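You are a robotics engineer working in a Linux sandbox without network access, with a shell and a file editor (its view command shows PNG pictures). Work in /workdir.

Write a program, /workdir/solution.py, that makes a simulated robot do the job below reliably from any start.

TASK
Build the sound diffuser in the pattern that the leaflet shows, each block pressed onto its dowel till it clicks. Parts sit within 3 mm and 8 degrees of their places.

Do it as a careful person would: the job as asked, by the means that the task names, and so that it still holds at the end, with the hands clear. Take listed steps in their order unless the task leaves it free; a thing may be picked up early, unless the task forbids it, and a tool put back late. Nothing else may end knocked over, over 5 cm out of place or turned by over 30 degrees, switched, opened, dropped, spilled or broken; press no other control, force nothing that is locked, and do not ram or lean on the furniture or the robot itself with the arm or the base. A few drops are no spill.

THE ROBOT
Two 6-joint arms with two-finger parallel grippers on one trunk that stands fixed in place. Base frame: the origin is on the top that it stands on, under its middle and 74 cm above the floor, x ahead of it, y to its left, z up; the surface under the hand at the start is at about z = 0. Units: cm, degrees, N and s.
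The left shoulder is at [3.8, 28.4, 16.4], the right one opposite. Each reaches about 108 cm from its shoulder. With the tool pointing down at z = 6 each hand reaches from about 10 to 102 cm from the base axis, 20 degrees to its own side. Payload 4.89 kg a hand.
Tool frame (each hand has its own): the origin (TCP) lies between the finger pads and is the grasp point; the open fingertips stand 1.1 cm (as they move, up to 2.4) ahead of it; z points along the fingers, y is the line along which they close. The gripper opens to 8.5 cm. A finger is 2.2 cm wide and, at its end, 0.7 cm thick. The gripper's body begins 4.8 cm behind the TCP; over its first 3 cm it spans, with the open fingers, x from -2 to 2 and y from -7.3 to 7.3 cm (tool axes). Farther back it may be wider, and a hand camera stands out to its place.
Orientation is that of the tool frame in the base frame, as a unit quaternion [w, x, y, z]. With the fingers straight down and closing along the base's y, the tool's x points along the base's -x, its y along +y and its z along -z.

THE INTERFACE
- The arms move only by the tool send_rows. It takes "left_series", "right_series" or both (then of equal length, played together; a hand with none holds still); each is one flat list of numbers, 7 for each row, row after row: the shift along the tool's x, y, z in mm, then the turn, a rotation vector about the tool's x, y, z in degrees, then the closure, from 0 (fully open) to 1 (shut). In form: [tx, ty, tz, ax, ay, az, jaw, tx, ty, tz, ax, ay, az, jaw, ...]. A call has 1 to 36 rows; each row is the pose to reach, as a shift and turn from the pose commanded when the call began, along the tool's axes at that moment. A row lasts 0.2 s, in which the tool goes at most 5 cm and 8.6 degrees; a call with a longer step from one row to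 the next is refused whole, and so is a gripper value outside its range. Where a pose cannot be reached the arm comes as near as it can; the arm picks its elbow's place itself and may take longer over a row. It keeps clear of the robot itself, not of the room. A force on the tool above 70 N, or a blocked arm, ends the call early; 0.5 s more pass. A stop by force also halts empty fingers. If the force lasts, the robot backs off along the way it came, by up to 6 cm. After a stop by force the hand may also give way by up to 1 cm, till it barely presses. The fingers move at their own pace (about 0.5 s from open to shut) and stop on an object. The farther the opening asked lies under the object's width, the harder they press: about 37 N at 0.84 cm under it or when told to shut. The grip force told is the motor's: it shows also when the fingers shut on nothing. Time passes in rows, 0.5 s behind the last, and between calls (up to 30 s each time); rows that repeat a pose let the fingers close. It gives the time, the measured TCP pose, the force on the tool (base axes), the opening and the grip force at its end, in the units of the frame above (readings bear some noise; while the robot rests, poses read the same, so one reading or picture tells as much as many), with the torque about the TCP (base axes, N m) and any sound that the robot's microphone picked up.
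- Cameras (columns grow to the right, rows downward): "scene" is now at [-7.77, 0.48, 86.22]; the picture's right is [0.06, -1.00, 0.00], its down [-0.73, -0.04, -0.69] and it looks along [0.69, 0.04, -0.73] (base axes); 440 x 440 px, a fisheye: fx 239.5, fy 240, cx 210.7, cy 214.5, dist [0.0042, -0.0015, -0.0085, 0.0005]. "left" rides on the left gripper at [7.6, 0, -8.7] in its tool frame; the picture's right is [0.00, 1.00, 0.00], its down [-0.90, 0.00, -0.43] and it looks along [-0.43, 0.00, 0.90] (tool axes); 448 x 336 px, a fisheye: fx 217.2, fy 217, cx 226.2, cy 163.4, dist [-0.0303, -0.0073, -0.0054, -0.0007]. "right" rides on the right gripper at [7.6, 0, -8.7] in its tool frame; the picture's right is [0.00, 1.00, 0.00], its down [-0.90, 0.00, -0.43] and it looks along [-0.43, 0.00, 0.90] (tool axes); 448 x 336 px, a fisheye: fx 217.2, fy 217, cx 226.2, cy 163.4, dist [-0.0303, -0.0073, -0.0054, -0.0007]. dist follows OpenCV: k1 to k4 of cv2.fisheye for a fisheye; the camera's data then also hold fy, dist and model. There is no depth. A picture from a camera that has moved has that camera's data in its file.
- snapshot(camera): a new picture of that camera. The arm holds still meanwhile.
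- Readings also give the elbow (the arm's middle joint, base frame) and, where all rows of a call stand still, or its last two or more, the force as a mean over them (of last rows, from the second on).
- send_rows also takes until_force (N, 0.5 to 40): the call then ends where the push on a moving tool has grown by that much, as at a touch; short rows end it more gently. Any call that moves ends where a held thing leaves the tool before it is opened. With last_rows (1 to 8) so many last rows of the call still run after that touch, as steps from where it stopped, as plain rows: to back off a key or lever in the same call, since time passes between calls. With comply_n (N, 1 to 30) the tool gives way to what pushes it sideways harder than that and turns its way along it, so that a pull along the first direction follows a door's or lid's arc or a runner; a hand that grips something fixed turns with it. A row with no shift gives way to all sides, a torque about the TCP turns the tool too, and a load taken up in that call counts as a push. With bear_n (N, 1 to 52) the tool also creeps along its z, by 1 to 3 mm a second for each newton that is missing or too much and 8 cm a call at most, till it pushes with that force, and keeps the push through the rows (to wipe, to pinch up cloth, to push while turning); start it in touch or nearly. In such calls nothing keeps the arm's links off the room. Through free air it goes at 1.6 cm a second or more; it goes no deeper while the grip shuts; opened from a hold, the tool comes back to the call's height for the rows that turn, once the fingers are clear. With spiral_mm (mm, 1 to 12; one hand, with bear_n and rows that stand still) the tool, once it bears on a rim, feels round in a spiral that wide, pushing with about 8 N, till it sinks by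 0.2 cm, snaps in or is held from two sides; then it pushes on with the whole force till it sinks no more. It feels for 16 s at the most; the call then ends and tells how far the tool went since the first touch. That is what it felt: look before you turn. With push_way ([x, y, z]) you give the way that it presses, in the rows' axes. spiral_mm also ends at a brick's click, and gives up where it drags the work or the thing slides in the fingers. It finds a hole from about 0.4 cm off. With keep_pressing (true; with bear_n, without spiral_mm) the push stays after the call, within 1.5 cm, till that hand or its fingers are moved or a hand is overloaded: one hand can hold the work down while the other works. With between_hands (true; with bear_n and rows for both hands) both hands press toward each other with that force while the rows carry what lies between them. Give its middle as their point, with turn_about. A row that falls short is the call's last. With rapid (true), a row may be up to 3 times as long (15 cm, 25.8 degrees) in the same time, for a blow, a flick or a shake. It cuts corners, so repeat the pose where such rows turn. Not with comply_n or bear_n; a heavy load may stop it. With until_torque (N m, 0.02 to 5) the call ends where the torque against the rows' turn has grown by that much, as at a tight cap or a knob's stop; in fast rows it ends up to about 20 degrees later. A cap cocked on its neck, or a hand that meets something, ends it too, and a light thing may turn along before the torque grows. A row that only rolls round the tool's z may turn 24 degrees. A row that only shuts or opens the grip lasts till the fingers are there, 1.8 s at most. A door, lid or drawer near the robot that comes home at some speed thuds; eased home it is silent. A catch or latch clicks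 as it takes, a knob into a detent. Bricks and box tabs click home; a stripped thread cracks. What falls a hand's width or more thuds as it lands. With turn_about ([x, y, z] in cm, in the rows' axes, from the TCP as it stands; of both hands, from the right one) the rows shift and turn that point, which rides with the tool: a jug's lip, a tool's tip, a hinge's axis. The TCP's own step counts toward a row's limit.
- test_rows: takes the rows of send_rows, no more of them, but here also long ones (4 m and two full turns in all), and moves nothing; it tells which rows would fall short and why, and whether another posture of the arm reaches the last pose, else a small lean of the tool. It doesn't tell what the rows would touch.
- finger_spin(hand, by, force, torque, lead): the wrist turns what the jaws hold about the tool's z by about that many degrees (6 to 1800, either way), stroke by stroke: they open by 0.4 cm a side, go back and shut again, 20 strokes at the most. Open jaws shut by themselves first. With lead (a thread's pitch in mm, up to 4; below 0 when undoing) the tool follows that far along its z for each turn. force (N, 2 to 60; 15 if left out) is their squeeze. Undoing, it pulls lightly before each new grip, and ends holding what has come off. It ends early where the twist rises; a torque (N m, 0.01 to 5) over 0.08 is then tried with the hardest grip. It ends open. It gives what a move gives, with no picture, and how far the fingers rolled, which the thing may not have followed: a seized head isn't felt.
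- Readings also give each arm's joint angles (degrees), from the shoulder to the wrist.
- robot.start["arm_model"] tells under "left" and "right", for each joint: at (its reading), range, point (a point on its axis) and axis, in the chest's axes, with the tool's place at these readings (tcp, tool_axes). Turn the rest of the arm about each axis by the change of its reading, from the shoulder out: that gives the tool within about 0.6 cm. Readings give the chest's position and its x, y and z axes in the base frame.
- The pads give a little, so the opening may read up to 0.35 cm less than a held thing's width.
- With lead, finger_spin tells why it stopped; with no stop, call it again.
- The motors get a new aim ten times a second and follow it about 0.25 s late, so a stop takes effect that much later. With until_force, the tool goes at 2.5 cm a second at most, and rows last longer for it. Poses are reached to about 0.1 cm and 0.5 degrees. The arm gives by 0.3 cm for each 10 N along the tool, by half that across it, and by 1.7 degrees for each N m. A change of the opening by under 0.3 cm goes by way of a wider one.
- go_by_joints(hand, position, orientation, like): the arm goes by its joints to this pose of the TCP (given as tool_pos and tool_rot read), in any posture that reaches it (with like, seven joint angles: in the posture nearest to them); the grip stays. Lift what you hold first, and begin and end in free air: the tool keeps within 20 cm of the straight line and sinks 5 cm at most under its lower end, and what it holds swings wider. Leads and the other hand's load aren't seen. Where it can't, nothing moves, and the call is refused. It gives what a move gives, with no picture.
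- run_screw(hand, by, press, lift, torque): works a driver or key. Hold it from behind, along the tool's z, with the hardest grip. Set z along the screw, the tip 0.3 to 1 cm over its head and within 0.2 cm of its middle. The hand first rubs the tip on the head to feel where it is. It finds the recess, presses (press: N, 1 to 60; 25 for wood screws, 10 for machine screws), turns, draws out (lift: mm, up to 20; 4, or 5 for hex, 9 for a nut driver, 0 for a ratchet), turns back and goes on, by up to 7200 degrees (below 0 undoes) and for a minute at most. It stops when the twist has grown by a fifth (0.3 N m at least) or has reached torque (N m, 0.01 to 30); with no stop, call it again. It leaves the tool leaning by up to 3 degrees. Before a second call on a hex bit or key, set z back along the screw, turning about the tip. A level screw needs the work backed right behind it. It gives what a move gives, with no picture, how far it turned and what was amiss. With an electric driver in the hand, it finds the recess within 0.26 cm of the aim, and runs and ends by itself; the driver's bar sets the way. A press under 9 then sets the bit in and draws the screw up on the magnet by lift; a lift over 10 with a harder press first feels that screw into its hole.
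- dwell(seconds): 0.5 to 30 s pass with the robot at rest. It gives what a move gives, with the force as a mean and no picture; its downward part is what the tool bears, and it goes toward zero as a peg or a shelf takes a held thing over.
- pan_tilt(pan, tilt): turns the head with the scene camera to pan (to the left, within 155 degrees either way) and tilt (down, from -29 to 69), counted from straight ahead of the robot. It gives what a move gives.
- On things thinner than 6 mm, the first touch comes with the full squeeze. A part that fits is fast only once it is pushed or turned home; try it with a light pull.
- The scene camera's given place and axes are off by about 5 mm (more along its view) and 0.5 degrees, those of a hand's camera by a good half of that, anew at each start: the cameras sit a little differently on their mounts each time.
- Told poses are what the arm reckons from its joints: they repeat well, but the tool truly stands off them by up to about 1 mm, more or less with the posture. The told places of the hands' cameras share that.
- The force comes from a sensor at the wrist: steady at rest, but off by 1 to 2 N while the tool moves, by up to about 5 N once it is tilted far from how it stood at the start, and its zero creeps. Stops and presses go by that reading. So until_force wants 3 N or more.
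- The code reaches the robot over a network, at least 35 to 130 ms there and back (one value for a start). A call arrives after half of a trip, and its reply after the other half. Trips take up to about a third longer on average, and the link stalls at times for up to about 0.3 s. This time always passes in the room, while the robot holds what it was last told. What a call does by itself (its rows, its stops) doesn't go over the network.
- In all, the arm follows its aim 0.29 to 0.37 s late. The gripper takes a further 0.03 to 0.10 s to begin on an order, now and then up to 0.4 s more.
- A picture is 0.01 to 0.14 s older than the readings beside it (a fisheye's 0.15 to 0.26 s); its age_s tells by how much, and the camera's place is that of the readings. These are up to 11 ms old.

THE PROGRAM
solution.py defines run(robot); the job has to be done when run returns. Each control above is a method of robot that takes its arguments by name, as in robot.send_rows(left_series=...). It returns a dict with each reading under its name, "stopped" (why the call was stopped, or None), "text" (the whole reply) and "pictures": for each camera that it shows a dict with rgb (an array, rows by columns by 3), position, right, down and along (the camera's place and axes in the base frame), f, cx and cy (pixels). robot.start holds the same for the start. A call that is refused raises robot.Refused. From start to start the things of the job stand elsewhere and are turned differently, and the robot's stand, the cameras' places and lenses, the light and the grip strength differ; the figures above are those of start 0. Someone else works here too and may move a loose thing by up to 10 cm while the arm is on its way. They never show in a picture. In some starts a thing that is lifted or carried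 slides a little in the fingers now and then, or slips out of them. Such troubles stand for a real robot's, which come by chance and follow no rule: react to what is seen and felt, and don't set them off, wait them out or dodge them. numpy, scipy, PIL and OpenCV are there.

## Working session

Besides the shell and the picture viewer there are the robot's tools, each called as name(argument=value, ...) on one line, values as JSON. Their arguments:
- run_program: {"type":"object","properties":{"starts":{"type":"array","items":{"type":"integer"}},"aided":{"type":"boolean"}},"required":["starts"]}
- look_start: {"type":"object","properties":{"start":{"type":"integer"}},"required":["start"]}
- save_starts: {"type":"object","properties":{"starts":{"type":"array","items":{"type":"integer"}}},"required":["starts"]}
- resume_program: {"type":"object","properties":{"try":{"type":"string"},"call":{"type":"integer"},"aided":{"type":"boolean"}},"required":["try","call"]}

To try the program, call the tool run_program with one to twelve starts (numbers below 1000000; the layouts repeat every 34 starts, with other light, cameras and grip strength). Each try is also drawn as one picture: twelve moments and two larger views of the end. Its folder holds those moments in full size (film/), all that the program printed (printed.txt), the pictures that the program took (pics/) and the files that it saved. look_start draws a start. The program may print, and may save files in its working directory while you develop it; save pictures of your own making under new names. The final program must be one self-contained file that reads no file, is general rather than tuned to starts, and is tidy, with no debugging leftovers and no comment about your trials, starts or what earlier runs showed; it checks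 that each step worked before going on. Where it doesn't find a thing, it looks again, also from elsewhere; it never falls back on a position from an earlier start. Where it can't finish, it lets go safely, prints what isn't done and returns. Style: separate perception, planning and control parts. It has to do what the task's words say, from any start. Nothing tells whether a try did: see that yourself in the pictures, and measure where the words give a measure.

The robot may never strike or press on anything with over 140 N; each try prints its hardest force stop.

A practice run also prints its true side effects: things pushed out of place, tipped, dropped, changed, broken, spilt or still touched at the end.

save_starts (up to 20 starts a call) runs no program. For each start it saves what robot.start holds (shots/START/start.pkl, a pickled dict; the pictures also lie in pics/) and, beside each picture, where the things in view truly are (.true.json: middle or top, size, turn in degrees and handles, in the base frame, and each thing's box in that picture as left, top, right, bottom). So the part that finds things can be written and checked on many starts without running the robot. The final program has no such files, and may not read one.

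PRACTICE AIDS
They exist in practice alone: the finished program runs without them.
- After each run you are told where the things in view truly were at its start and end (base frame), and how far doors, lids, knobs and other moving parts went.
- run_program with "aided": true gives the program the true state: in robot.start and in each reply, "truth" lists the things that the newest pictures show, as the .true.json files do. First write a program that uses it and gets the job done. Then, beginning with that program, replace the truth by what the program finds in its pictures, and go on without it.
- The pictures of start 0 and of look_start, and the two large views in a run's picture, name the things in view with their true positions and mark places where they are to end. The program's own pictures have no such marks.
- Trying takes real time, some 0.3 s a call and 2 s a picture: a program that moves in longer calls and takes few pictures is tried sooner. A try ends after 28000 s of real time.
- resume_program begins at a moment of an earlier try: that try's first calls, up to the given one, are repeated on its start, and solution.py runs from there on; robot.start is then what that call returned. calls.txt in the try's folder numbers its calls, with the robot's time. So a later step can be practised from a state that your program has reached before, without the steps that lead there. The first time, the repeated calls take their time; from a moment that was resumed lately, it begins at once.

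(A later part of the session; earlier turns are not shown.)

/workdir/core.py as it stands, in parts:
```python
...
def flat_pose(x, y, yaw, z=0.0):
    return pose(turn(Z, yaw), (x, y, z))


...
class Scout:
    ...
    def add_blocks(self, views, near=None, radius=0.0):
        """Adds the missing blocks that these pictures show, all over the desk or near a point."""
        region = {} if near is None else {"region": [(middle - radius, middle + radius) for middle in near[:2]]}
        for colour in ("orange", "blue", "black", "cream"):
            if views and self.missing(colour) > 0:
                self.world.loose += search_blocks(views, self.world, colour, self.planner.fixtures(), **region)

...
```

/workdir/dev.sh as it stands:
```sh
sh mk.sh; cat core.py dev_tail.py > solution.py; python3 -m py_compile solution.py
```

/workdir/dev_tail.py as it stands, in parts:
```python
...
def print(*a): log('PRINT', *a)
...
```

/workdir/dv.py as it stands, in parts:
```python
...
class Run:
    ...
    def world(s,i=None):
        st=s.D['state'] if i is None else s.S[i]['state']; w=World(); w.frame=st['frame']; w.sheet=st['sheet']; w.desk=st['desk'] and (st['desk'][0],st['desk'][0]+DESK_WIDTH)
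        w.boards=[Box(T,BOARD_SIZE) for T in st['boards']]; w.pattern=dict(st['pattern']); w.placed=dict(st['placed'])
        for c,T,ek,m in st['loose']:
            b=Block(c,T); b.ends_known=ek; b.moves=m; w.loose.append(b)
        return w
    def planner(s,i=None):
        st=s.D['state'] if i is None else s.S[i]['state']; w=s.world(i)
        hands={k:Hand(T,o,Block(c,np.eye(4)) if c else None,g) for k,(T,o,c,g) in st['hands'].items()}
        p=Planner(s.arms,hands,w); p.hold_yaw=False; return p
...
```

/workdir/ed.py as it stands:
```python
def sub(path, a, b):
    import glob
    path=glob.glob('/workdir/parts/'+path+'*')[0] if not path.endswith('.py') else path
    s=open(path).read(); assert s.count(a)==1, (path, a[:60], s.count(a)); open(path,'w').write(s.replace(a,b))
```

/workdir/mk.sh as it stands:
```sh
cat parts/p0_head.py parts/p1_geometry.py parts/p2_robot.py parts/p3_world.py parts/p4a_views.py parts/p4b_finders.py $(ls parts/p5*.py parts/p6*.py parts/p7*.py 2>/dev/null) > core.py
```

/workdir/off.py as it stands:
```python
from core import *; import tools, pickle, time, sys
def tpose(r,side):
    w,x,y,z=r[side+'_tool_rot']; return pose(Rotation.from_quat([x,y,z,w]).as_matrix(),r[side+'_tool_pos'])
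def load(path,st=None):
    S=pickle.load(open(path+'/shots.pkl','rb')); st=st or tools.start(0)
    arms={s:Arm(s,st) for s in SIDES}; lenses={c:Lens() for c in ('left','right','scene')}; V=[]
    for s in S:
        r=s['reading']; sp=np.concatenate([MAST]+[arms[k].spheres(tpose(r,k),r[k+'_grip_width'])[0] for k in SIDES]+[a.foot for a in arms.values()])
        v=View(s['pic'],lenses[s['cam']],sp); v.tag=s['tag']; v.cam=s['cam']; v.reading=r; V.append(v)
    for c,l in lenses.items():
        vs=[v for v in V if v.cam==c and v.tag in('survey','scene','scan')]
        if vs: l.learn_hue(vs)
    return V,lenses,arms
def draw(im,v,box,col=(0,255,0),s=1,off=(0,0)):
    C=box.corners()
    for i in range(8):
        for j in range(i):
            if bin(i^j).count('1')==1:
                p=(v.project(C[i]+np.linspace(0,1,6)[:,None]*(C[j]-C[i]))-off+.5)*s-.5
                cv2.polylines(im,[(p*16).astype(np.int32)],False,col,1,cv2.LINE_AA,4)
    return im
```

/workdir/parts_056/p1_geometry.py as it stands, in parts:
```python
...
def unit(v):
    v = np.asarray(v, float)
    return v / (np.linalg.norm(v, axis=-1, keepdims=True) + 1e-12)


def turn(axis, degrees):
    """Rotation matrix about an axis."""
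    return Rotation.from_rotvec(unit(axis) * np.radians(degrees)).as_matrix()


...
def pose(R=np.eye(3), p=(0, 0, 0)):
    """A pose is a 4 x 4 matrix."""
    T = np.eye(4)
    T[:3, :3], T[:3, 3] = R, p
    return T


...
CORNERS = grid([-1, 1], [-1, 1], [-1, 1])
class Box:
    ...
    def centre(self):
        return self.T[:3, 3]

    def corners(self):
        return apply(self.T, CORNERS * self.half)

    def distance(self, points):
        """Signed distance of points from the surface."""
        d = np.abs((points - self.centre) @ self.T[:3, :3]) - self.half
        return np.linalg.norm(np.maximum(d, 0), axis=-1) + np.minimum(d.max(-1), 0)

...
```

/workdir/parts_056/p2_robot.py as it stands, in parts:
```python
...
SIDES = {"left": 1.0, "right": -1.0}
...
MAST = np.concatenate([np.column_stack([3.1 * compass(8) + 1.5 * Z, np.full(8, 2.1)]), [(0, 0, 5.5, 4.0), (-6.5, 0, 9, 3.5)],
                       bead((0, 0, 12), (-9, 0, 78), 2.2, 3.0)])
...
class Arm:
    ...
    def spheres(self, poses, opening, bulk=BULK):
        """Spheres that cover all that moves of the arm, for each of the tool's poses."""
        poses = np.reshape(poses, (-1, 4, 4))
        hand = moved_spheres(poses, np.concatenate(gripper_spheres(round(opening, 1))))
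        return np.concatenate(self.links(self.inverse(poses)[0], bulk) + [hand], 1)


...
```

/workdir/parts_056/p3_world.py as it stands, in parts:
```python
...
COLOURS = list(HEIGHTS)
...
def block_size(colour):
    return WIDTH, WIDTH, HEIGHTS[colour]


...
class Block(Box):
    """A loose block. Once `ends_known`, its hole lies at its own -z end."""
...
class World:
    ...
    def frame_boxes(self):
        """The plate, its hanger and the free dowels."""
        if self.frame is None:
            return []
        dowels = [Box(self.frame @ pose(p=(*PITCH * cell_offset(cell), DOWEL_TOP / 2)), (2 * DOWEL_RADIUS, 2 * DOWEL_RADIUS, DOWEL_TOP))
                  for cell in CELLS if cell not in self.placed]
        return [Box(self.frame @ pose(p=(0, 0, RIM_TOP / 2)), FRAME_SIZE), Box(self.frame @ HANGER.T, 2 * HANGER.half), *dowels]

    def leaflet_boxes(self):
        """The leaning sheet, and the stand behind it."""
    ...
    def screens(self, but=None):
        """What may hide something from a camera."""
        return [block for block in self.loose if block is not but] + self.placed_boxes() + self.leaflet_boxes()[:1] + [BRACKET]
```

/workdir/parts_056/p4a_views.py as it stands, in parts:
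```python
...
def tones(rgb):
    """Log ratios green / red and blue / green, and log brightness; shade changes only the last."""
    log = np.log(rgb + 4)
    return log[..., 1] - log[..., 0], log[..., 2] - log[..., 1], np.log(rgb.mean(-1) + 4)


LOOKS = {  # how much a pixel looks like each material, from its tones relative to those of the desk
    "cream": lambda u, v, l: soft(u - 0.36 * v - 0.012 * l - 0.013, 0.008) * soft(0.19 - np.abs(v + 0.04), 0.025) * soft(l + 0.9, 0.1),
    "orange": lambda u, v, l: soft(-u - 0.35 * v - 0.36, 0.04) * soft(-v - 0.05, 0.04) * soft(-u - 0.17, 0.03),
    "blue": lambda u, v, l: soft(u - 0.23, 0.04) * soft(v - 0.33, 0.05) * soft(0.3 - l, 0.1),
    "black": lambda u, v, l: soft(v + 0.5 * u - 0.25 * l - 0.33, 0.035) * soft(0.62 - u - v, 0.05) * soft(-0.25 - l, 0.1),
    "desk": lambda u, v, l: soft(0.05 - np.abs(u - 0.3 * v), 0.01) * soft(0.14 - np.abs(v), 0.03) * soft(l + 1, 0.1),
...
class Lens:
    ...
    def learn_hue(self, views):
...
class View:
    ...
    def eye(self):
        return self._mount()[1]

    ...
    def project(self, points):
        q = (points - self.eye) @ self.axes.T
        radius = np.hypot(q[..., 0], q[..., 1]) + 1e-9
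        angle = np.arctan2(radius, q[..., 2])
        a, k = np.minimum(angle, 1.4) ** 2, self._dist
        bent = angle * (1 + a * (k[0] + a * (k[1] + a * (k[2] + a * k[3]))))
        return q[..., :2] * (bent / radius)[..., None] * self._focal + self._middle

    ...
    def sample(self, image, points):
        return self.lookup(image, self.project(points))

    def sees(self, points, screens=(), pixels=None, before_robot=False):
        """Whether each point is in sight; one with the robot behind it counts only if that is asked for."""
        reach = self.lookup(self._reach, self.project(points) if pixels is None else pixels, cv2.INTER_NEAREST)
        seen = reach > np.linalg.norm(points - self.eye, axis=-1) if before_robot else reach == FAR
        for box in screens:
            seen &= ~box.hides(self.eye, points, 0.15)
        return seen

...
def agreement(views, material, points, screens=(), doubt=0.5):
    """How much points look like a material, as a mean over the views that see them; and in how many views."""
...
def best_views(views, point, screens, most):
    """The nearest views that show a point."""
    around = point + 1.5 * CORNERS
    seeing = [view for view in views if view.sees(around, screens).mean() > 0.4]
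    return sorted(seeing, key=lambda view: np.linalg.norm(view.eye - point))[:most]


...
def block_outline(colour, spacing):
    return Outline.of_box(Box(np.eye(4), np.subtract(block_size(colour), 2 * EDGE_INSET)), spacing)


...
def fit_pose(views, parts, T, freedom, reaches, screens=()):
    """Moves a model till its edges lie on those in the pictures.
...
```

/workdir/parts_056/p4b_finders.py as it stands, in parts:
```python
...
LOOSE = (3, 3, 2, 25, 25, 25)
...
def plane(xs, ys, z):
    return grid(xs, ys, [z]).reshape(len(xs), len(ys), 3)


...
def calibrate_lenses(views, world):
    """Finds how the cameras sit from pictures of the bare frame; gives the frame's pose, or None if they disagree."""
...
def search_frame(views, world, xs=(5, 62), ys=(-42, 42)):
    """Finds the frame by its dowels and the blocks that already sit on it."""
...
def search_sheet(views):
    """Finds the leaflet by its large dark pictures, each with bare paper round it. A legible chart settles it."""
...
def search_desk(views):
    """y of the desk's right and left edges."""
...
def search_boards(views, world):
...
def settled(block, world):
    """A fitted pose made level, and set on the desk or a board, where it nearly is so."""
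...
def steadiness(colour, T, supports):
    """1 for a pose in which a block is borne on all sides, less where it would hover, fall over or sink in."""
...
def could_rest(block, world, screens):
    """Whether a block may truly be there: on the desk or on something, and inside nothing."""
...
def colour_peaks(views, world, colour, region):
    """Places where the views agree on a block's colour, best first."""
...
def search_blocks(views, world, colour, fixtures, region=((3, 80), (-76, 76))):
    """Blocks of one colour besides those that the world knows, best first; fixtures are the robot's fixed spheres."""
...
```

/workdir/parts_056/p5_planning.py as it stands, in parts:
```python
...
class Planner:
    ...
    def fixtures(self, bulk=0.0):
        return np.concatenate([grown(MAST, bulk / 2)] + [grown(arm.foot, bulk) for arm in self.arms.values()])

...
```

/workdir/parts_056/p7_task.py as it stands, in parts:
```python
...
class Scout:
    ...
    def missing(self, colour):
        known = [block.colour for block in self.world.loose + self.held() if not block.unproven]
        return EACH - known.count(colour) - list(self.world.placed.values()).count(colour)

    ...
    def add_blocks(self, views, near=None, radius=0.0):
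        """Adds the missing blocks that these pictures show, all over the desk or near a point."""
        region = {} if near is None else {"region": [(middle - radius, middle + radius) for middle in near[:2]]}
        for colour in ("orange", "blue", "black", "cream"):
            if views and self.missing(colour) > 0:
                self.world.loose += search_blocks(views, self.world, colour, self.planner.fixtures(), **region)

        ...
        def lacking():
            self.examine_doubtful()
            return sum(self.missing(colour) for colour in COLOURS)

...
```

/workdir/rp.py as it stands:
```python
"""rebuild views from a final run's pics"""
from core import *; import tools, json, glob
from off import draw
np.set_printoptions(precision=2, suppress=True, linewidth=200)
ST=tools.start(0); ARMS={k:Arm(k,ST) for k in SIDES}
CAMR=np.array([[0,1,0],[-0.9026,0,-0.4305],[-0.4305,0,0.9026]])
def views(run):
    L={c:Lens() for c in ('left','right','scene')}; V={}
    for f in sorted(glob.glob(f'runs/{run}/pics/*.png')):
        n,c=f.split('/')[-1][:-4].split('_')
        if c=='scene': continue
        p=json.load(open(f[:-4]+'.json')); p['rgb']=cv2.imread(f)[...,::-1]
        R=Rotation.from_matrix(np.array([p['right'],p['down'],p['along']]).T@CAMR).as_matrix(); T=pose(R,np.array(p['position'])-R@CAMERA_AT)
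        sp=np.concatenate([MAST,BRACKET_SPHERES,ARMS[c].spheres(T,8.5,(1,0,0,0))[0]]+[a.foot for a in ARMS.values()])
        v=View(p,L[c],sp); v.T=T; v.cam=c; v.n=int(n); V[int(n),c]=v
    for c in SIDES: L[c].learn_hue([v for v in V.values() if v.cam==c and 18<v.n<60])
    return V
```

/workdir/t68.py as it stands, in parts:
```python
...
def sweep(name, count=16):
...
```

```bash
cd /workdir && cat > t85.py <<'EOF'
import os; os.environ['OMP_NUM_THREADS']='1'; os.environ['OPENBLAS_NUM_THREADS']='1'
from rp import *
import time
def outline_poses(views, world, colour):
    step, poses = 0.3, []
    local = plane(*2 * [step * np.arange(-12, 13)], 0)
    for R in (np.eye(3), turn(Y, 90)):
        half = np.abs(R) @ block_size(colour) / 2
        points = plane(np.arange(0, 80, step), np.arange(*world.desk, step), 2 * half[2])
        total, count = 0, 0.3
        for view in views:
            slope = np.tensordot((1, 1j), np.gradient(view.sample(tones(view.smooth)[2], points)), 1)
            weight = view.sees(points) * np.clip(-unit(points - view.eye)[..., 2] - 0.65, 0, 1) * 3
            total, count = total + weight * slope ** 2 / (np.abs(slope) ** 2 + EPS ** 2), count + weight
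        scores = []
        for yaw in range(0, 180, 6):
            lines, turned = (total / count * np.exp(-2j * np.radians(yaw))).real, local @ turn(Z, yaw)
            sides = []
            for axis, sign in itertools.product((0, 1), (1, -1)):
                kernel = np.maximum(step - np.abs(turned[..., axis] - sign * half[axis]), 0) * (np.abs(turned[..., 1 - axis]) < half[1 - axis] - 0.3)
                sides.append(cv2.filter2D(lines * (1 - 2 * axis), -1, kernel / kernel.sum()))
            scores.append(np.sort(sides, axis=0)[:3].mean(0))
        score, yaws = np.max(scores, axis=0), 6 * np.argmax(scores, axis=0)
        for box in world.screens() + world.frame_boxes()[:1] + world.leaflet_boxes():
            score[box.distance(points * (1, 1, 0.5)) < 1.2] = 0
        high = (score == ndimage.maximum_filter(score, 9)) & (score > 0.1)
        poses += [(value, pose(turn(Z, yaw) @ R, point * (1, 1, 0.5))) for value, yaw, point in zip(score[high], yaws[high], points[high])]
    return sorted(poses, key=lambda pair: -pair[0])
EPS=0.04
FIX=np.concatenate([MAST]+[a.foot for a in ARMS.values()])
def build(vs):
    w=World(); w.desk,w.sheet=search_desk(vs),search_sheet(vs); w.frame=search_frame(vs,w).T
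    return w
if __name__=='__main__':
    V=views('057_start667')
    first=[v for v in V.values() if 18<=v.n<=80]
    w=build(first[:16]); w.frame=calibrate_lenses(first,w); w.boards=search_boards(first,w)
    for c in ('orange','blue','black'): w.loose+=search_blocks(first,w,c,FIX)
    print(len(w.loose))
    for a,b in ((109,205),(227,309),(322,405),(407,485)):
        vs=[v for v in V.values() if a<=v.n<=b]; t=time.time()
        P=outline_poses(vs,w,'cream'); print(a,b,len(vs),round(time.time()-t,1),'s')
        for s,T in P[:6]:
            near=best_views(vs,T[:3,3],w.screens(),5)
            f=fit_pose(near,[(block_outline('cream',0.7),'cream')],T,LOOSE,(0.5,0.4,0.3,0.25),w.screens())
            print('  ',round(s,2),T[:3,3],'->',f.T[:3,3],round(f.support,2),f.count)
EOF
python t85.py
```

```text
9
109 205 34 3.0 s
   0.63 [30.6 45.9  1.5] -> [30.77 45.79  2.47] 0.87 153
   0.45 [30.3  46.2   2.25] -> [30.43 46.34  1.72] 0.69 131
   0.32 [15.  18.6  1.5] -> [15.06 18.79  1.34] 0.85 165
   0.27 [ 24.9 -42.6   1.5] -> [ 24.79 -42.81   1.52] 0.36 134
   0.22 [33.9 43.8  1.5] -> [33.6  43.71  1.77] 0.37 174
   0.21 [ 12.3  -33.6    2.25] -> [ 12.93 -33.43   2.97] 0.42 37
227 309 32 2.9 s
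   0.32 [15.  18.6  1.5] -> [15.06 18.76  1.32] 0.76 114
   0.25 [ 25.2 -42.    1.5] -> [ 25.3  -42.46   1.31] 0.3 148
   0.23 [ 12.9  -33.6    2.25] -> [ 13.14 -33.51   1.91] 0.33 51
   0.2 [ 24.9  -41.7    2.25] -> [ 25.03 -41.81   2.27] 0.32 185
   0.2 [37.2 -6.3  1.5] -> [37.28 -6.35  1.48] 0.39 182
   0.19 [ 7.5  27.9   2.25] -> [ 8.   28.27  2.66] 0.25 93
322 405 35 2.9 s
   0.32 [15.  18.9  1.5] -> [15.08 18.78  1.38] 0.72 92
   0.28 [ 24.9 -42.3   1.5] -> [ 25.09 -42.52   1.07] 0.23 164
   0.22 [ 24.9  -41.7    2.25] -> [ 25.08 -41.89   2.33] 0.21 168
   0.2 [ 76.5  -55.8    2.25] -> [ 76.81 -56.64   1.47] 0.35 123
   0.19 [ 76.5 -56.1   1.5] -> [ 76.31 -56.3    0.98] 0.32 176
   0.18 [37.2 -6.3  1.5] -> [37.22 -5.75  0.85] 0.48 153
407 485 31 2.8 s
   0.33 [15.  18.6  1.5] -> [15.09 18.78  1.39] 0.85 143
   0.28 [ 12.9  -33.9    2.25] -> [ 13.02 -34.08   2.56] 0.46 59
   0.27 [ 24.9 -42.    1.5] -> [ 25.01 -42.06   1.63] 0.32 122
   0.2 [ 76.5  -55.8    2.25] -> [ 76.84 -56.13   1.43] 0.38 125
   0.19 [ 12.3 -33.6   1.5] -> [ 12.5  -33.47   3.31] 0.3 32
   0.19 [ 76.2 -55.8   1.5] -> [ 75.76 -56.05   1.73] 0.38 144
```

```bash
cd /workdir && cat > t86.py <<'EOF'
from t85 import *
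from t68 import sweep
import multiprocessing as mp
def job(name):
  try:
    vs=sweep(name,22)
    for c in SIDES:
        g=[v for v in vs[:16] if v.cam==c]; g[0].lens.learn_hue(g)
    w=build(vs[:16]); f=calibrate_lenses(vs,w)
    if f is None: return name,'nocal'
    w.frame=f; w.boards=search_boards(vs,w)
    for c in ('orange','blue','black'): w.loose+=search_blocks(vs,w,c,FIX)
    creams=search_blocks(vs,w,'cream',FIX)[:3]
    out=[]
    for s,T in outline_poses(vs,w,'cream')[:12]:
        near=best_views(vs,T[:3,3],w.screens(),5)
        f=fit_pose(near,[(block_outline('cream',0.7),'cream')],T,LOOSE,(0.5,0.4,0.3,0.25),w.screens())
        b=Block('cream',f.T)
        ok=could_rest(b,w,w.screens()) and (np.linalg.norm(FIX[:, :3] - b.centre, axis=1) > FIX[:, 3] + 1.5).all()
        d=[np.linalg.norm(c.centre-f.T[:3,3]) for c in creams]
        out.append((s,f.support*steadiness('cream',f.T,w.screens()+w.boards+w.frame_boxes()),f.count,ok,min(d),int(np.argmin(d)),f.T[:3,3]))
    true=[max([o[1] for o in out if o[5]==i and o[4]<0.6 and o[3]],default=0) for i in range(len(creams))]
    false=sorted([(round(o[1],2),o[2],round(o[4],1),o[6].round(0).tolist()) for o in out if o[4]>=2.5 and o[3]],reverse=True)[:1]
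    return name,len(w.loose),np.round(true,2).tolist(),[round(c.centre[2],1) for c in creams],false
  except Exception as e: return name,repr(e)
if __name__=='__main__':
    names=[d.split('/')[1] for d in sorted(glob.glob('runs/05[67]*')+glob.glob('runs/04[89]*'))]
    with mp.Pool(2) as P:
        for r in P.imap(job,names): print(*r,flush=True)
EOF
timeout 570 python t86.py 2>&1 | sed 's/np.float64//g'
```

```text
048_start647 10 [0.94, 0.89, 0.84] [(2.0), (2.6), (2.6)] [(0.38, 126, (5.0), [29.0, 23.0, 2.0])]
048_start648 9 [0.9, 0.85, 0.79] [(2.6), (2.6), (1.5)] [(0.59, 100, (17.9), [36.0, -49.0, 2.0])]
048_start649 9 [0.89, 0.99, 0.84] [(2.6), (2.6), (1.5)] [(0.45, 92, (40.0), [29.0, -60.0, 2.0])]
048_start650 9 [0.86, 0.93, 0.8] [(2.6), (2.6), (2.6)] [(0.41, 118, (31.5), [47.0, -56.0, 3.0])]
048_start651 9 [0.95, 0.86, 0.81] [(2.2), (2.1), (2.6)] [(0.27, 66, (61.1), [79.0, 56.0, 4.0])]
048_start652 9 [0.96, 0.93, 0.77] [(2.6), (2.6), (1.5)] [(0.45, 205, (5.1), [25.0, 16.0, 2.0])]
048_start653 9 [0.86, 0.83, 0.88] [(2.0), (2.6), (2.6)] [(0.31, 186, (5.6), [21.0, -43.0, 1.0])]
048_start654 9 [0.94, 0.85, 0.85] [(2.6), (1.5), (1.5)] [(0.42, 92, (21.2), [15.0, -33.0, 2.0])]
048_start655 9 [0.92, 0.8, 0.77] [(2.1), (2.4), (2.1)] [(0.29, 143, (40.9), [36.0, -59.0, 4.0])]
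048_start656 9 [0.88, 0.63, 0.8] [(2.3), (2.6), (1.5)] [(0.45, 182, (5.2), [25.0, 28.0, 2.0])]
048_start657 9 [0.88, 0.94, 0.84] [(2.6), (1.9), (1.5)] [(0.22, 191, (37.0), [80.0, 61.0, 2.0])]
048_start658 9 [0.83, 0.81, 0.88] [(2.6), (1.5), (2.0)] [(0.41, 93, (5.7), [21.0, 39.0, 2.0])]
049_start666 9 [0.95, 0.98, 0.85] [(2.6), (2.6), (1.5)] [(0.44, 159, (4.2), [22.0, 27.0, 3.0])]
049_start670 9 [0.95, 0.9, 0.87] [(2.6), (1.5), (2.4)] [(0.28, 123, (51.0), [80.0, 65.0, 2.0])]
049_start674 9 [0.87, 0.88, 0.87] [(1.5), (2.1), (1.5)] [(0.42, 151, (32.7), [48.0, -38.0, 2.0])]
049_start675 10 [0.91, 0.86] [(1.5), (2.0)] [(0.59, 174, (12.3), [16.0, 18.0, 2.0])]
049_start677 9 [0.92, 0.85, 0.81] [(2.4), (2.6), (1.5)] [(0.35, 69, (32.8), [-0.0, -26.0, 3.0])]
049_start681 9 [0.88, 0.91, 0.67] [(2.6), (2.0), (2.5)] [(0.43, 95, (4.6), [39.0, -40.0, 2.0])]
049_start682 9 [0.91, 0.89, 0.77] [(2.6), (2.6), (1.5)] [(0.56, 95, (18.1), [36.0, -49.0, 3.0])]
049_start687 9 [0.83, 0.63, 0.87] [(2.6), (2.6), (1.9)] [(0.37, 72, (56.1), [80.0, 56.0, 3.0])]
049_start689 9 [0.93, 0.86, 0.78] [(1.9), (2.0), (2.2)] [(0.33, 99, (42.4), [29.0, -60.0, 3.0])]
049_start742 9 [0.88, 0.87, 0.88] [(1.5), (2.1), (1.5)] [(0.45, 127, (33.6), [49.0, -39.0, 2.0])]
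049_start743 9 [0.89, 0.85, 0.0] [(1.5), (2.0), (2.6)] [(0.39, 122, (25.9), [12.0, -23.0, 2.0])]
049_start750 9 [0.94, 0.84, 0.86] [(2.6), (2.6), (1.5)] [(0.66, 101, (18.1), [36.0, -49.0, 2.0])]
056_start681 10 [0.91, 0.89, 0.65] [(2.6), (2.0), (2.4)] [(0.48, 138, (3.2), [41.0, -37.0, 2.0])]
056_start709 9 [0.0, 0.83, 0.78] [(2.6), (2.0), (1.5)] [(0.44, 158, (4.5), [31.0, 10.0, 1.0])]
056_start774 9 [0.8, 0.74, 0.67] [(2.6), (1.5), (2.6)] [(0.33, 165, (3.9), [28.0, 48.0, 1.0])]
056_start786 9 [0.8, 0.53, 0.79] [(2.6), (2.6), (2.6)] [(0.31, 151, (34.8), [80.0, 45.0, 2.0])]
056_start810 9 [0.87, 0.81, 0.81] [(1.5), (2.1), (1.5)] [(0.49, 176, (32.2), [49.0, -38.0, 2.0])]
056_start813 9 [0.89, 0.86, 0.83] [(2.2), (2.6), (1.5)] [(0.32, 92, (27.3), [79.0, 52.0, 3.0])]
056_start836 9 [0.98, 0.91, 0.9] [(2.6), (2.6), (1.5)] [(0.74, 180, (57.1), [40.0, -61.0, 2.0])]
056_start842 9 [0.92, 0.86, 0.81] [(2.6), (2.6), (1.5)] [(0.3, 153, (12.4), [25.0, -25.0, 2.0])]
056_start845 9 [0.63, 0.89, 0.79] [(2.6), (2.1), (1.5)] [(0.19, 140, (41.0), [26.0, -35.0, 2.0])]
056_start846 9 [0.92, 0.85, 0.86] [(2.6), (2.6), (1.5)] [(0.27, 112, (50.8), [80.0, 54.0, 2.0])]
056_start854 9 [0.91, 0.84, 0.76] [(2.6), (2.6), (2.6)] [(0.44, 180, (35.5), [20.0, -70.0, 1.0])]
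056_start876 9 [0.87, 0.73, 0.71] [(2.6), (1.5), (2.6)] [(0.33, 151, (57.1), [80.0, 65.0, 2.0])]
057_start659 9 [0.91, 0.75, 0.83] [(1.5), (2.6), (1.5)] [(0.43, 117, (27.3), [33.0, -37.0, 2.0])]
057_start660 9 [0.91, 0.94, 0.85] [(2.6), (2.6), (2.6)] [(0.32, 109, (21.1), [15.0, -26.0, 2.0])]
057_start661 9 [0.82, 0.79, 0.73] [(2.1), (1.5), (2.6)] [(0.38, 122, (41.2), [25.0, -39.0, 2.0])]
057_start662 9 [0.68, 0.95, 0.77] [(2.6), (2.6), (1.5)] [(0.32, 183, (38.2), [20.0, -65.0, 1.0])]
057_start663 9 [0.85, 0.91, 0.86] [(2.6), (2.6), (2.6)] [(0.48, 107, (7.9), [32.0, -40.0, 3.0])]
057_start664 9 [0.93, 0.89, 0.75] [(2.6), (2.6), (1.5)] [(0.41, 124, (51.1), [79.0, 56.0, 3.0])]
057_start665 9 [0.93, 0.82, 0.64] [(2.2), (2.6), (1.5)] [(0.66, 90, (22.5), [37.0, -42.0, 2.0])]
057_start667 9 [0.92, 0.82, 0.84] [(2.6), (1.5), (2.6)] [(0.28, 174, (3.9), [34.0, 44.0, 2.0])]
057_start668 9 [0.87, 0.91, 0.9] [(2.6), (2.6), (2.6)] [(0.47, 151, (11.6), [34.0, -38.0, 3.0])]
057_start669 9 [0.84, 0.82, 0.81] [(2.4), (1.5), (2.6)] [(0.39, 106, (40.2), [16.0, -33.0, 1.0])]
057_start671 9 [0.94, 0.84, 0.85] [(1.5), (2.6), (2.2)] [(0.35, 131, (3.6), [16.0, -34.0, 3.0])]
057_start672 9 [0.89, 0.8, 0.79] [(2.6), (2.6), (1.5)] [(0.32, 185, (12.0), [25.0, -26.0, 1.0])]
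```

```bash
cd /workdir && cat > e90.py <<'EOF'
from ed import sub
sub('p4b', '''def search_blocks(views, world, colour, fixtures, region=((3, 80), (-76, 76))):
    """Blocks of one colour besides those that the world knows, best first; fixtures are the robot's fixed spheres."""
    def clear_of_robot(point):
        return (np.linalg.norm(fixtures[:, :3] - point, axis=1) > fixtures[:, 3] + 1.5).all()

    found = []
    for point in list(filter(clear_of_robot, colour_peaks(views, world, colour, region)))[:9]:
''', '''def clear_of(fixtures, point):
    return (np.linalg.norm(fixtures[:, :3] - point, axis=1) > fixtures[:, 3] + 1.5).all()


def search_blocks(views, world, colour, fixtures, region=((3, 80), (-76, 76))):
    """Blocks of one colour besides those that the world knows, best first; fixtures are the robot's fixed spheres."""
    found = []
    for point in [peak for peak in colour_peaks(views, world, colour, region) if clear_of(fixtures, peak)][:9]:
''')
sub('p4b', 'clear_of_robot(block.centre)', 'clear_of(fixtures, block.centre)')
sub('p4b', '''def shows_edges(view, block, screens):
''', '''def edge_field(views, points):
    """Edges on a level plane, as complex numbers: the size tells how sharp they are, the angle twice the way across."""
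    total, count = 0, 0.3
    for view in views:
        slope = np.tensordot((1, 1j), np.gradient(view.sample(tones(view.smooth)[2], points)), 1)
        weight = view.sees(points) * 3 * np.maximum(-unit(points - view.eye)[..., 2] - 0.65, 0)
        total, count = total + weight * slope ** 2 / (np.abs(slope) ** 2 + 0.04 ** 2), count + weight
    return total / count


def outline_peaks(views, world, colour):
    """Poses of a block on the desk at which the views agree on the outline of its top, best first."""
    step, yaws, peaks = 0.3, np.arange(0, 180, 6), []
    local = plane(*2 * [step * np.arange(-12, 13)], 0)
    for R in (np.eye(3), turn(Y, 90)):
        half = np.abs(R) @ block_size(colour) / 2
        tops = plane(np.arange(0, 80, step), np.arange(*world.desk, step), 2 * half[2])
        edges, middles, scores = edge_field(views, tops), tops - half[2] * Z, []
        for yaw in yaws:
            lines, turned, sides = (edges * np.exp(-2j * np.radians(yaw))).real, local @ turn(Z, yaw), []
            for axis, sign in itertools.product((0, 1), (1, -1)):
                across, along = turned[..., axis] - sign * half[axis], turned[..., 1 - axis]
                kernel = np.maximum(step - np.abs(across), 0) * (np.abs(along) < half[1 - axis] - step)
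                sides.append(cv2.filter2D(-lines if axis else lines, -1, kernel / kernel.sum()))
            scores.append(np.sort(sides, axis=0)[:3].mean(0))
        score, best_yaw = np.max(scores, axis=0), yaws[np.argmax(scores, axis=0)]
        for box in world.screens() + world.frame_boxes()[:1] + world.leaflet_boxes():
            score[box.distance(middles) < 1.2] = 0
        high = (score == ndimage.maximum_filter(score, 9)) & (score > 0.1)
        peaks += [(value, pose(turn(Z, yaw) @ R, middle)) for value, yaw, middle in zip(score[high], best_yaw[high], middles[high])]
    return [T for _, T in sorted(peaks, key=lambda peak: -peak[0])]


def search_shaded(views, world, fixtures):
    """Cream blocks that the shade makes look like the desk, found by their edges alone."""
    found = []
    for T in outline_peaks(views, world, "cream")[:12]:
        screens = world.screens() + found
        near = best_views(views, T[:3, 3], screens, 5)
        fit = fit_pose(near, [(block_outline("cream", 0.7), "cream")], T, LOOSE, (0.5, 0.4, 0.3, 0.25), screens)
        block = Block("cream", fit.T, fit.support * steadiness("cream", fit.T, screens + world.boards + world.frame_boxes()), near)
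        pale = all(agreement(near, colour, block.centre + CORNERS)[0].mean() < 0.35 for colour in COLOURS[1:])
        if block.support > 0.6 and fit.count > 60 and pale and clear_of(fixtures, block.centre) and could_rest(block, world, screens):
            block.T, block.examined = settled(block, world), True
            found.append(block)
    return found


def shows_edges(view, block, screens):
''')
sub('p7', '''                self.add_blocks(close, spot, 20)
''', '''                self.add_blocks(close, spot, 20)
            if lacking() and self.missing("cream") > 0:
                world.loose += search_shaded(views, world, self.planner.fixtures())
''')
EOF
python e90.py && sh mk.sh && python -c "import core" && cat > t87.py <<'EOF'
from t85 import *
from t68 import sweep
import multiprocessing as mp
def job(name):
    vs=sweep(name,22)
    for c in SIDES:
        g=[v for v in vs[:16] if v.cam==c]; g[0].lens.learn_hue(g)
    w=build(vs[:16]); f=calibrate_lenses(vs,w)
    if f is None: return name,'nocal'
    w.frame=f; w.boards=search_boards(vs,w)
    for c in ('orange','blue','black'): w.loose+=search_blocks(vs,w,c,FIX)
    creams=search_blocks(vs,w,'cream',FIX)[:3]
    F=search_shaded(vs,w,FIX)
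    r=[(round(b.support,2),round(min(np.linalg.norm(c.centre-b.centre) for c in creams),1)) for b in F]
    w.loose+=creams
    return name,r,'| with creams known:',[(round(b.support,2),b.centre.round(0).tolist()) for b in search_shaded(vs,w,FIX)]
if __name__=='__main__':
    V=views('057_start667')
    first=[v for v in V.values() if 18<=v.n<=80]
    w=build(first[:16]); w.frame=calibrate_lenses(first,w); w.boards=search_boards(first,w)
    for c in ('orange','blue','black'): w.loose+=search_blocks(first,w,c,FIX)
    for a,b in ((109,205),(227,309),(322,405),(407,485)):
        print([(round(b.support,2),b.centre) for b in search_shaded([v for v in V.values() if a<=v.n<=b],w,FIX)])
    print(search_shaded([],w,FIX) if False else '')
    del V
    names=[d.split('/')[1] for d in sorted(glob.glob('runs/056*')+glob.glob('runs/049*'))]+['057_start665','048_start648']
    with mp.Pool(2) as P:
        for r in P.imap(job,names): print(*r,flush=True)
EOF
timeout 570 python t87.py 2>&1 | sed 's/np.float64//g'
```

```text
[(0.87, array([30.77, 45.79,  2.6 ])), (0.85, array([15.06, 18.79,  1.5 ]))]
[(0.76, array([15.06, 18.76,  1.5 ]))]
[(0.72, array([15.08, 18.78,  1.5 ]))]
[(0.85, array([15.09, 18.78,  1.5 ]))]

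049_start666 [(0.85, (0.0)), (0.95, (0.0)), (0.98, (0.0))] | with creams known: []
049_start670 [(0.9, (0.0)), (0.95, (0.1)), (0.87, (0.1))] | with creams known: []
049_start674 [(0.87, (0.1)), (0.9, (0.0)), (0.88, (0.0))] | with creams known: []
049_start675 [(0.86, (0.0)), (0.91, (0.0))] | with creams known: []
049_start677 [(0.81, (0.0)), (0.85, (0.0)), (0.92, (0.0))] | with creams known: []
049_start681 [(0.88, (0.1)), (0.67, (0.1)), (0.91, (0.1))] | with creams known: []
049_start682 [(0.77, (0.0)), (0.91, (0.0)), (0.89, (0.0))] | with creams known: []
049_start687 [(0.83, (0.0)), (0.63, (0.2)), (0.87, (0.0))] | with creams known: []
049_start689 [(0.93, (0.1)), (0.78, (0.0)), (0.86, (0.0))] | with creams known: []
049_start742 [(0.88, (0.1)), (0.89, (0.0)), (0.87, (0.1))] | with creams known: []
049_start743 [(0.89, (0.0)), (0.85, (0.0)), (0.66, (1.2))] | with creams known: []
049_start750 [(0.86, (0.0)), (0.84, (0.0)), (0.94, (0.0)), (0.66, (18.1))] | with creams known: [(0.66, [36.0, -49.0, 2.0])]
056_start681 [(0.91, (0.1)), (0.65, (0.1)), (0.89, (0.1))] | with creams known: []
056_start709 [(0.78, (0.0)), (0.83, (0.0))] | with creams known: []
056_start774 [(0.74, (0.0)), (0.67, (0.1)), (0.8, (0.0))] | with creams known: []
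056_start786 [(0.79, (0.0)), (0.8, (0.1))] | with creams known: []
056_start810 [(0.81, (0.1)), (0.81, (0.0)), (0.87, (0.1))] | with creams known: []
056_start813 [(0.83, (0.0)), (0.86, (0.0)), (0.89, (0.0))] | with creams known: []
056_start836 [(0.9, (0.0)), (0.91, (0.0)), (0.98, (0.0))] | with creams known: []
056_start842 [(0.81, (0.0)), (0.86, (0.0)), (0.92, (0.0))] | with creams known: []
056_start845 [(0.79, (0.0)), (0.89, (0.0)), (0.63, (0.2))] | with creams known: []
056_start846 [(0.85, (0.0)), (0.92, (0.0)), (0.86, (0.0))] | with creams known: []
056_start854 [(0.91, (0.0)), (0.76, (0.1)), (0.84, (0.1))] | with creams known: []
056_start876 [(0.73, (0.0)), (0.71, (0.1)), (0.87, (0.0))] | with creams known: []
057_start665 [(0.64, (0.3)), (0.93, (0.1)), (0.82, (0.0)), (0.66, (22.5))] | with creams known: [(0.66, [37.0, -42.0, 2.0])]
048_start648 [(0.79, (0.0)), (0.85, (0.1)), (0.9, (0.0))] | with creams known: []
```

```bash
cd /workdir && cat > t88.py <<'EOF'
from t85 import *
from t68 import sweep
rows=[]
for name in ('049_start750','057_start665'):
    vs=sweep(name,22)
    for c in SIDES:
        g=[v for v in vs[:16] if v.cam==c]; g[0].lens.learn_hue(g)
    w=build(vs[:16]); w.frame=calibrate_lenses(vs,w); w.boards=search_boards(vs,w)
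    for c in ('orange','blue','black'): w.loose+=search_blocks(vs,w,c,FIX)
    w.loose+=search_blocks(vs,w,'cream',FIX)[:3]
    b=search_shaded(vs,w,FIX)[0]; print(b.T.round(2), [round(float(agreement(b.views,c,b.centre+CORNERS)[0].mean()),2) for c in LOOKS])
    ims=[]
    for v in b.views[:5]:
        c=v.project(b.centre).astype(int); im=cv2.copyMakeBorder(v.rgb[...,::-1].astype(np.uint8),40,40,40,40,0)[c[1]:c[1]+80,c[0]:c[0]+80]
        im=cv2.resize(im,None,fx=3,fy=3,interpolation=cv2.INTER_CUBIC)
        for p in v.project(b.corners()): cv2.circle(im,tuple(((p-c+40.5)*3).astype(int).tolist()),1,(0,255,0),-1)
        ims.append(im)
    while len(ims)<5: ims.append(0*ims[0])
    rows.append(np.hstack(ims))
cv2.imwrite('/tmp/m.png',np.vstack(rows))
EOF
python t88.py
```

```text
[[ -0.04  -1.    -0.    35.82]
 [  1.    -0.04  -0.06 -49.19]
 [  0.06  -0.     1.     1.9 ]
 [  0.     0.     0.     1.  ]] [0.0, 0.04, 0.0, 0.0, 0.05, 0.77, 0.29, 0.0]
[[ -0.07  -1.    -0.04  36.75]
 [ -0.2   -0.03   0.98 -41.96]
 [ -0.98   0.07  -0.19   1.93]
 [  0.     0.     0.     1.  ]] [0.0, 0.09, 0.0, 0.01, 0.02, 0.74, 0.38, 0.0]
```

View /tmp/m.png

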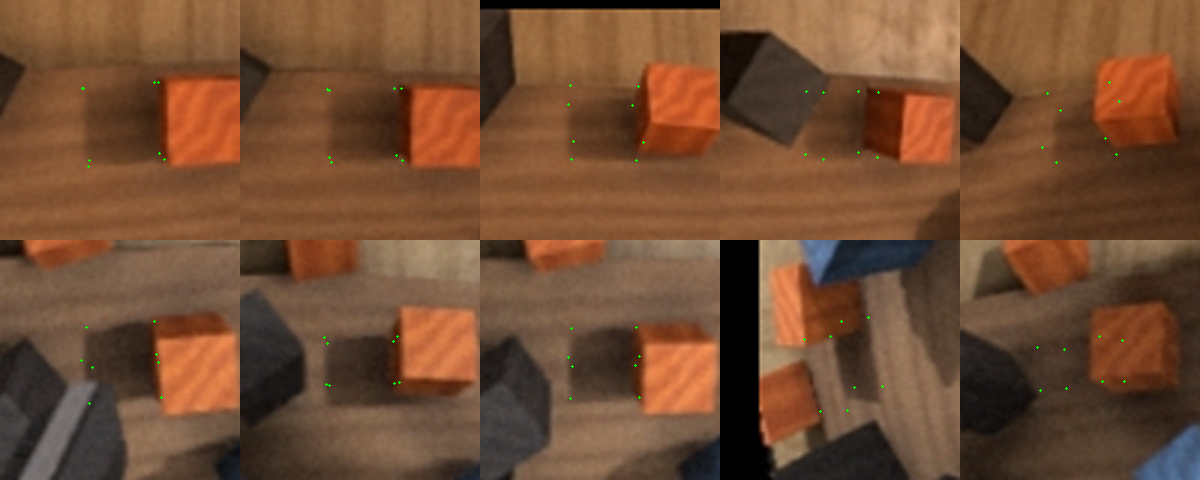

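```bash
cd /workdir && cat > e91.py <<'EOF'
from ed import sub
sub('p4b', '''        pale = all(agreement(near, colour, block.centre + CORNERS)[0].mean() < 0.35 for colour in COLOURS[1:])
''', '''        pale = all(agreement(near, material, block.centre + CORNERS + Z)[0].mean() < 0.45 for material in ("board", *COLOURS[1:]))
''')
sub('p7', '''                world.loose += search_shaded(views, world, self.planner.fixtures())
''', '''                world.loose += [block for block in search_shaded(views, world, self.planner.fixtures()) if self.times_lost(block) < 5]
''')
sub('p7', '''    def keeps_turning_up(self, block):
        """Whether a block was missed at its place, and found there again, so often that one picture can't refute it."""
        return sum(np.linalg.norm(block.centre - place) < 0.8 for place in self.lost_at) >= 2
''', '''    def times_lost(self, block):
        return sum(np.linalg.norm(block.centre - place) < 0.8 for place in self.lost_at)

    def keeps_turning_up(self, block):
        """Whether a block was missed at its place, and found there again, so often that one picture can't refute it."""
        return self.times_lost(block) >= 2
''')
EOF
python e91.py && sh mk.sh && timeout 570 python t87.py 2>&1 | sed 's/np.float64//g'; python - <<'EOF'
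import sys; sys.path.insert(0,'/workdir')
from core import *
w=World(); w.desk=(-60,61); w.frame=flat_pose(30,0,0)
print(search_shaded([],w,np.array([[0,0,0,3.]])))
EOF
```

```text
[(0.87, array([30.77, 45.79,  2.6 ])), (0.85, array([15.06, 18.79,  1.5 ]))]
[(0.76, array([15.06, 18.76,  1.5 ]))]
[(0.72, array([15.08, 18.78,  1.5 ]))]
[(0.85, array([15.09, 18.78,  1.5 ]))]

049_start666 [(0.85, (0.0)), (0.95, (0.0)), (0.98, (0.0))] | with creams known: []
049_start670 [(0.9, (0.0)), (0.95, (0.1)), (0.87, (0.1))] | with creams known: []
049_start674 [(0.87, (0.1)), (0.9, (0.0)), (0.88, (0.0))] | with creams known: []
049_start675 [(0.86, (0.0)), (0.91, (0.0))] | with creams known: []
049_start677 [(0.81, (0.0)), (0.85, (0.0)), (0.92, (0.0))] | with creams known: []
049_start681 [(0.88, (0.1)), (0.67, (0.1)), (0.91, (0.1))] | with creams known: []
049_start682 [(0.77, (0.0)), (0.91, (0.0)), (0.89, (0.0))] | with creams known: []
049_start687 [(0.83, (0.0)), (0.63, (0.2)), (0.87, (0.0))] | with creams known: []
049_start689 [(0.93, (0.1)), (0.78, (0.0)), (0.86, (0.0))] | with creams known: []
049_start742 [(0.88, (0.1)), (0.89, (0.0)), (0.87, (0.1))] | with creams known: []
049_start743 [(0.89, (0.0)), (0.85, (0.0)), (0.66, (1.2))] | with creams known: []
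049_start750 [(0.86, (0.0)), (0.84, (0.0)), (0.94, (0.0))] | with creams known: []
056_start681 [(0.91, (0.1)), (0.65, (0.1)), (0.89, (0.1))] | with creams known: []
056_start709 [(0.78, (0.0)), (0.83, (0.0))] | with creams known: []
056_start774 [(0.74, (0.0)), (0.67, (0.1)), (0.8, (0.0))] | with creams known: []
056_start786 [(0.79, (0.0)), (0.8, (0.1))] | with creams known: []
056_start810 [(0.81, (0.1)), (0.81, (0.0)), (0.87, (0.1))] | with creams known: []
056_start813 [(0.83, (0.0)), (0.86, (0.0)), (0.89, (0.0))] | with creams known: []
056_start836 [(0.9, (0.0)), (0.91, (0.0)), (0.98, (0.0))] | with creams known: []
056_start842 [(0.81, (0.0)), (0.86, (0.0)), (0.92, (0.0))] | with creams known: []
056_start845 [(0.79, (0.0)), (0.89, (0.0)), (0.63, (0.2))] | with creams known: []
056_start846 [(0.85, (0.0)), (0.92, (0.0)), (0.86, (0.0))] | with creams known: []
056_start854 [(0.91, (0.0)), (0.76, (0.1)), (0.84, (0.1))] | with creams known: []
056_start876 [(0.73, (0.0)), (0.71, (0.1)), (0.87, (0.0))] | with creams known: []
057_start665 [(0.64, (0.3)), (0.93, (0.1)), (0.82, (0.0))] | with creams known: []
048_start648 [(0.79, (0.0)), (0.85, (0.1)), (0.9, (0.0))] | with creams known: []
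Traceback (most recent call last):
  File "<stdin>", line 4, in <module>
  File "/workdir/core.py", line 1137, in search_shaded
    for T in outline_peaks(views, world, "cream")[:12]:
             ~~~~~~~~~~~~~^^^^^^^^^^^^^^^^^^^^^^^
  File "/workdir/core.py", line 1128, in outline_peaks
    score[box.distance(middles) < 1.2] = 0
    ~~~~~^^^^^^^^^^^^^^^^^^^^^^^^^^^^^
IndexError: boolean index did not match indexed array along axis 0; size of axis is 4 but size of corresponding boolean axis is 267
```

```bash
cd /workdir && python - <<'EOF'
from ed import sub
sub('p4b','    total, count = 0, 0.3\n','    total, count = np.zeros(points.shape[:-1], complex), 0.3\n')
EOF
sh mk.sh && python - <<'EOF'
import sys; sys.path.insert(0,'/workdir')
from core import *
w=World(); w.desk=(-60,61); w.frame=flat_pose(30,0,0)
print(search_shaded([],w,np.array([[0,0,0,3.]])))
s=open('core.py').read()
a='for colour in ("orange", "blue", "black", "cream"):'
assert s.count(a)==1
open('solution.py','w').write(s.replace(a,'for colour in ("orange", "blue", "black"):'))
EOF
diff core.py solution.py
```

```text
[]
2091c2091
<         for colour in ("orange", "blue", "black", "cream"):
---
>         for colour in ("orange", "blue", "black"):
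```

run_program(starts=[661,664])

```text
start 661: the program ran to its end; ended at 831 s after 435 calls; force stops 0; side effects: none; picture: runs/058_start661/film.png
truly, at the start (base frame, cm): diffuser frame middle [31.4, -0.7, 1.6], turned -111.0 degrees; diffuser block middle [20.8, 19.9, 2.1], turned 15.0 degrees; diffuser block middle [50.4, -6.7, 1.5], turned 179.0 degrees; diffuser block middle [31.5, 36.9, 2.6], turned -151.0 degrees; diffuser block middle [25.9, -32.7, 3.9], turned -48.0 degrees; diffuser block middle [62.0, 30.5, 2.3], turned -99.0 degrees; diffuser block middle [32.5, -41.4, 5.1], turned 40.0 degrees; diffuser block middle [40.8, 35.2, 5.1], turned -150.0 degrees; diffuser block middle [36.1, -33.4, 3.9], turned 157.0 degrees; diffuser block middle [30.2, 23.7, 3.9], turned 77.0 degrees; diffuser block middle [57.6, -28.8, 5.3], turned -66.0 degrees; diffuser block middle [14.8, 29.9, 2.3], turned 96.0 degrees; diffuser block middle [48.4, -22.7, 6.4], turned 137.0 degrees; diffuser leaflet middle [67.1, -1.2, 13.3], turned -90.0 degrees; block board middle [38.5, 32.5, 0.6], turned -90.0 degrees; block board middle [38.1, -30.6, 0.6], turned -91.0 degrees
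truly, at the end (base frame, cm): diffuser frame middle [31.3, -0.7, 1.6], turned -111.0 degrees; diffuser block middle [27.9, 8.1, 3.5], turned 70.0 degrees; diffuser block middle [30.7, 2.0, 3.5], turned 159.0 degrees; diffuser block middle [33.4, -4.0, 3.5], turned 69.0 degrees; diffuser block middle [27.4, -6.8, 4.8], turned -21.0 degrees; diffuser block middle [29.0, -2.4, 6.0], turned -111.0 degrees; diffuser block middle [31.8, -8.4, 6.0], turned 69.0 degrees; diffuser block middle [26.3, 3.7, 6.0], turned -111.0 degrees; diffuser block middle [24.6, -0.7, 4.8], turned -110.0 degrees; diffuser block middle [36.7, 4.8, 4.8], turned 159.0 degrees; diffuser block middle [35.1, 0.4, 7.3], turned -20.0 degrees; diffuser block middle [23.0, -5.1, 7.3], turned -111.0 degrees; diffuser block middle [32.3, 6.4, 7.3], turned -110.0 degrees
truly, parts that move: film viewer take-up reel turns from 0 (shut) to 360 (open) degrees: 0 at the start, 0 to 0 on the way, 0 at the end
All twelve blocks have clicked home.

start 664: the program ran to its end; ended at 861 s after 435 calls; force stops 0; side effects: none; picture: runs/058_start664/film.png
truly, at the start (base frame, cm): diffuser frame middle [31.1, 5.3, 1.6], turned 87.0 degrees; diffuser block middle [30.6, 40.0, 2.6], turned -170.0 degrees; diffuser block middle [50.7, -14.9, 2.6], turned -174.0 degrees; diffuser block middle [19.7, 27.5, 1.5], turned 54.0 degrees; diffuser block middle [42.5, -29.3, 3.9], turned 98.0 degrees; diffuser block middle [42.3, 24.7, 5.1], turned 39.0 degrees; diffuser block middle [45.7, -2.9, 4.0], turned 112.0 degrees; diffuser block middle [46.4, 55.6, 2.3], turned -33.0 degrees; diffuser block middle [20.9, -23.0, 3.4], turned 9.0 degrees; diffuser block middle [49.1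, 14.3, 2.8], turned -173.0 degrees; diffuser block middle [15.2, -31.3, 2.3], turned 170.0 degrees; diffuser block middle [23.0, 45.3, 6.4], turned 143.0 degrees; diffuser block middle [57.1, -22.8, 5.3], turned 0.0 degrees; block board middle [38.5, -23.5, 0.6], turned -90.0 degrees; diffuser leaflet middle [65.8, 7.6, 13.3], turned -89.0 degrees; block board middle [38.2, 36.9, 0.6], turned -89.0 degrees
truly, at the end (base frame, cm): diffuser frame middle [31.1, 5.3, 1.6], turned 87.0 degrees; diffuser block middle [32.6, 2.9, 3.5], turned 87.0 degrees; diffuser block middle [37.0, -2.0, 3.5], turned 88.0 degrees; diffuser block middle [28.1, 7.8, 3.5], turned 87.0 degrees; diffuser block middle [27.6, -1.6, 4.8], turned 87.0 degrees; diffuser block middle [28.3, 12.5, 6.0], turned -93.0 degrees; diffuser block middle [37.3, 2.7, 6.0], turned 88.0 degrees; diffuser block middle [32.8, 7.6, 6.0], turned -2.0 degrees; diffuser block middle [33.0, 12.3, 4.8], turned 178.0 degrees; diffuser block middle [37.5, 7.4, 4.8], turned -93.0 degrees; diffuser block middle [27.9, 3.1, 7.3], turned 177.0 degrees; diffuser block middle [37.7, 12.0, 7.3], turned 88.0 degrees; diffuser block middle [32.3, -1.8, 7.3], turned -92.0 degrees
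truly, parts that move: film viewer take-up reel turns from 0 (shut) to 360 (open) degrees: 0 at the start, 0 to 0 on the way, 0 at the end; film viewer lamp switch turns from 0 (shut) to 40 (open) degrees: -0 at the start, -0 to -0 on the way, -0 at the end
All twelve blocks have clicked home.
```

```bash
cd /workdir && cp core.py solution.py && cmp core.py solution.py
```

```text
(no output)
```

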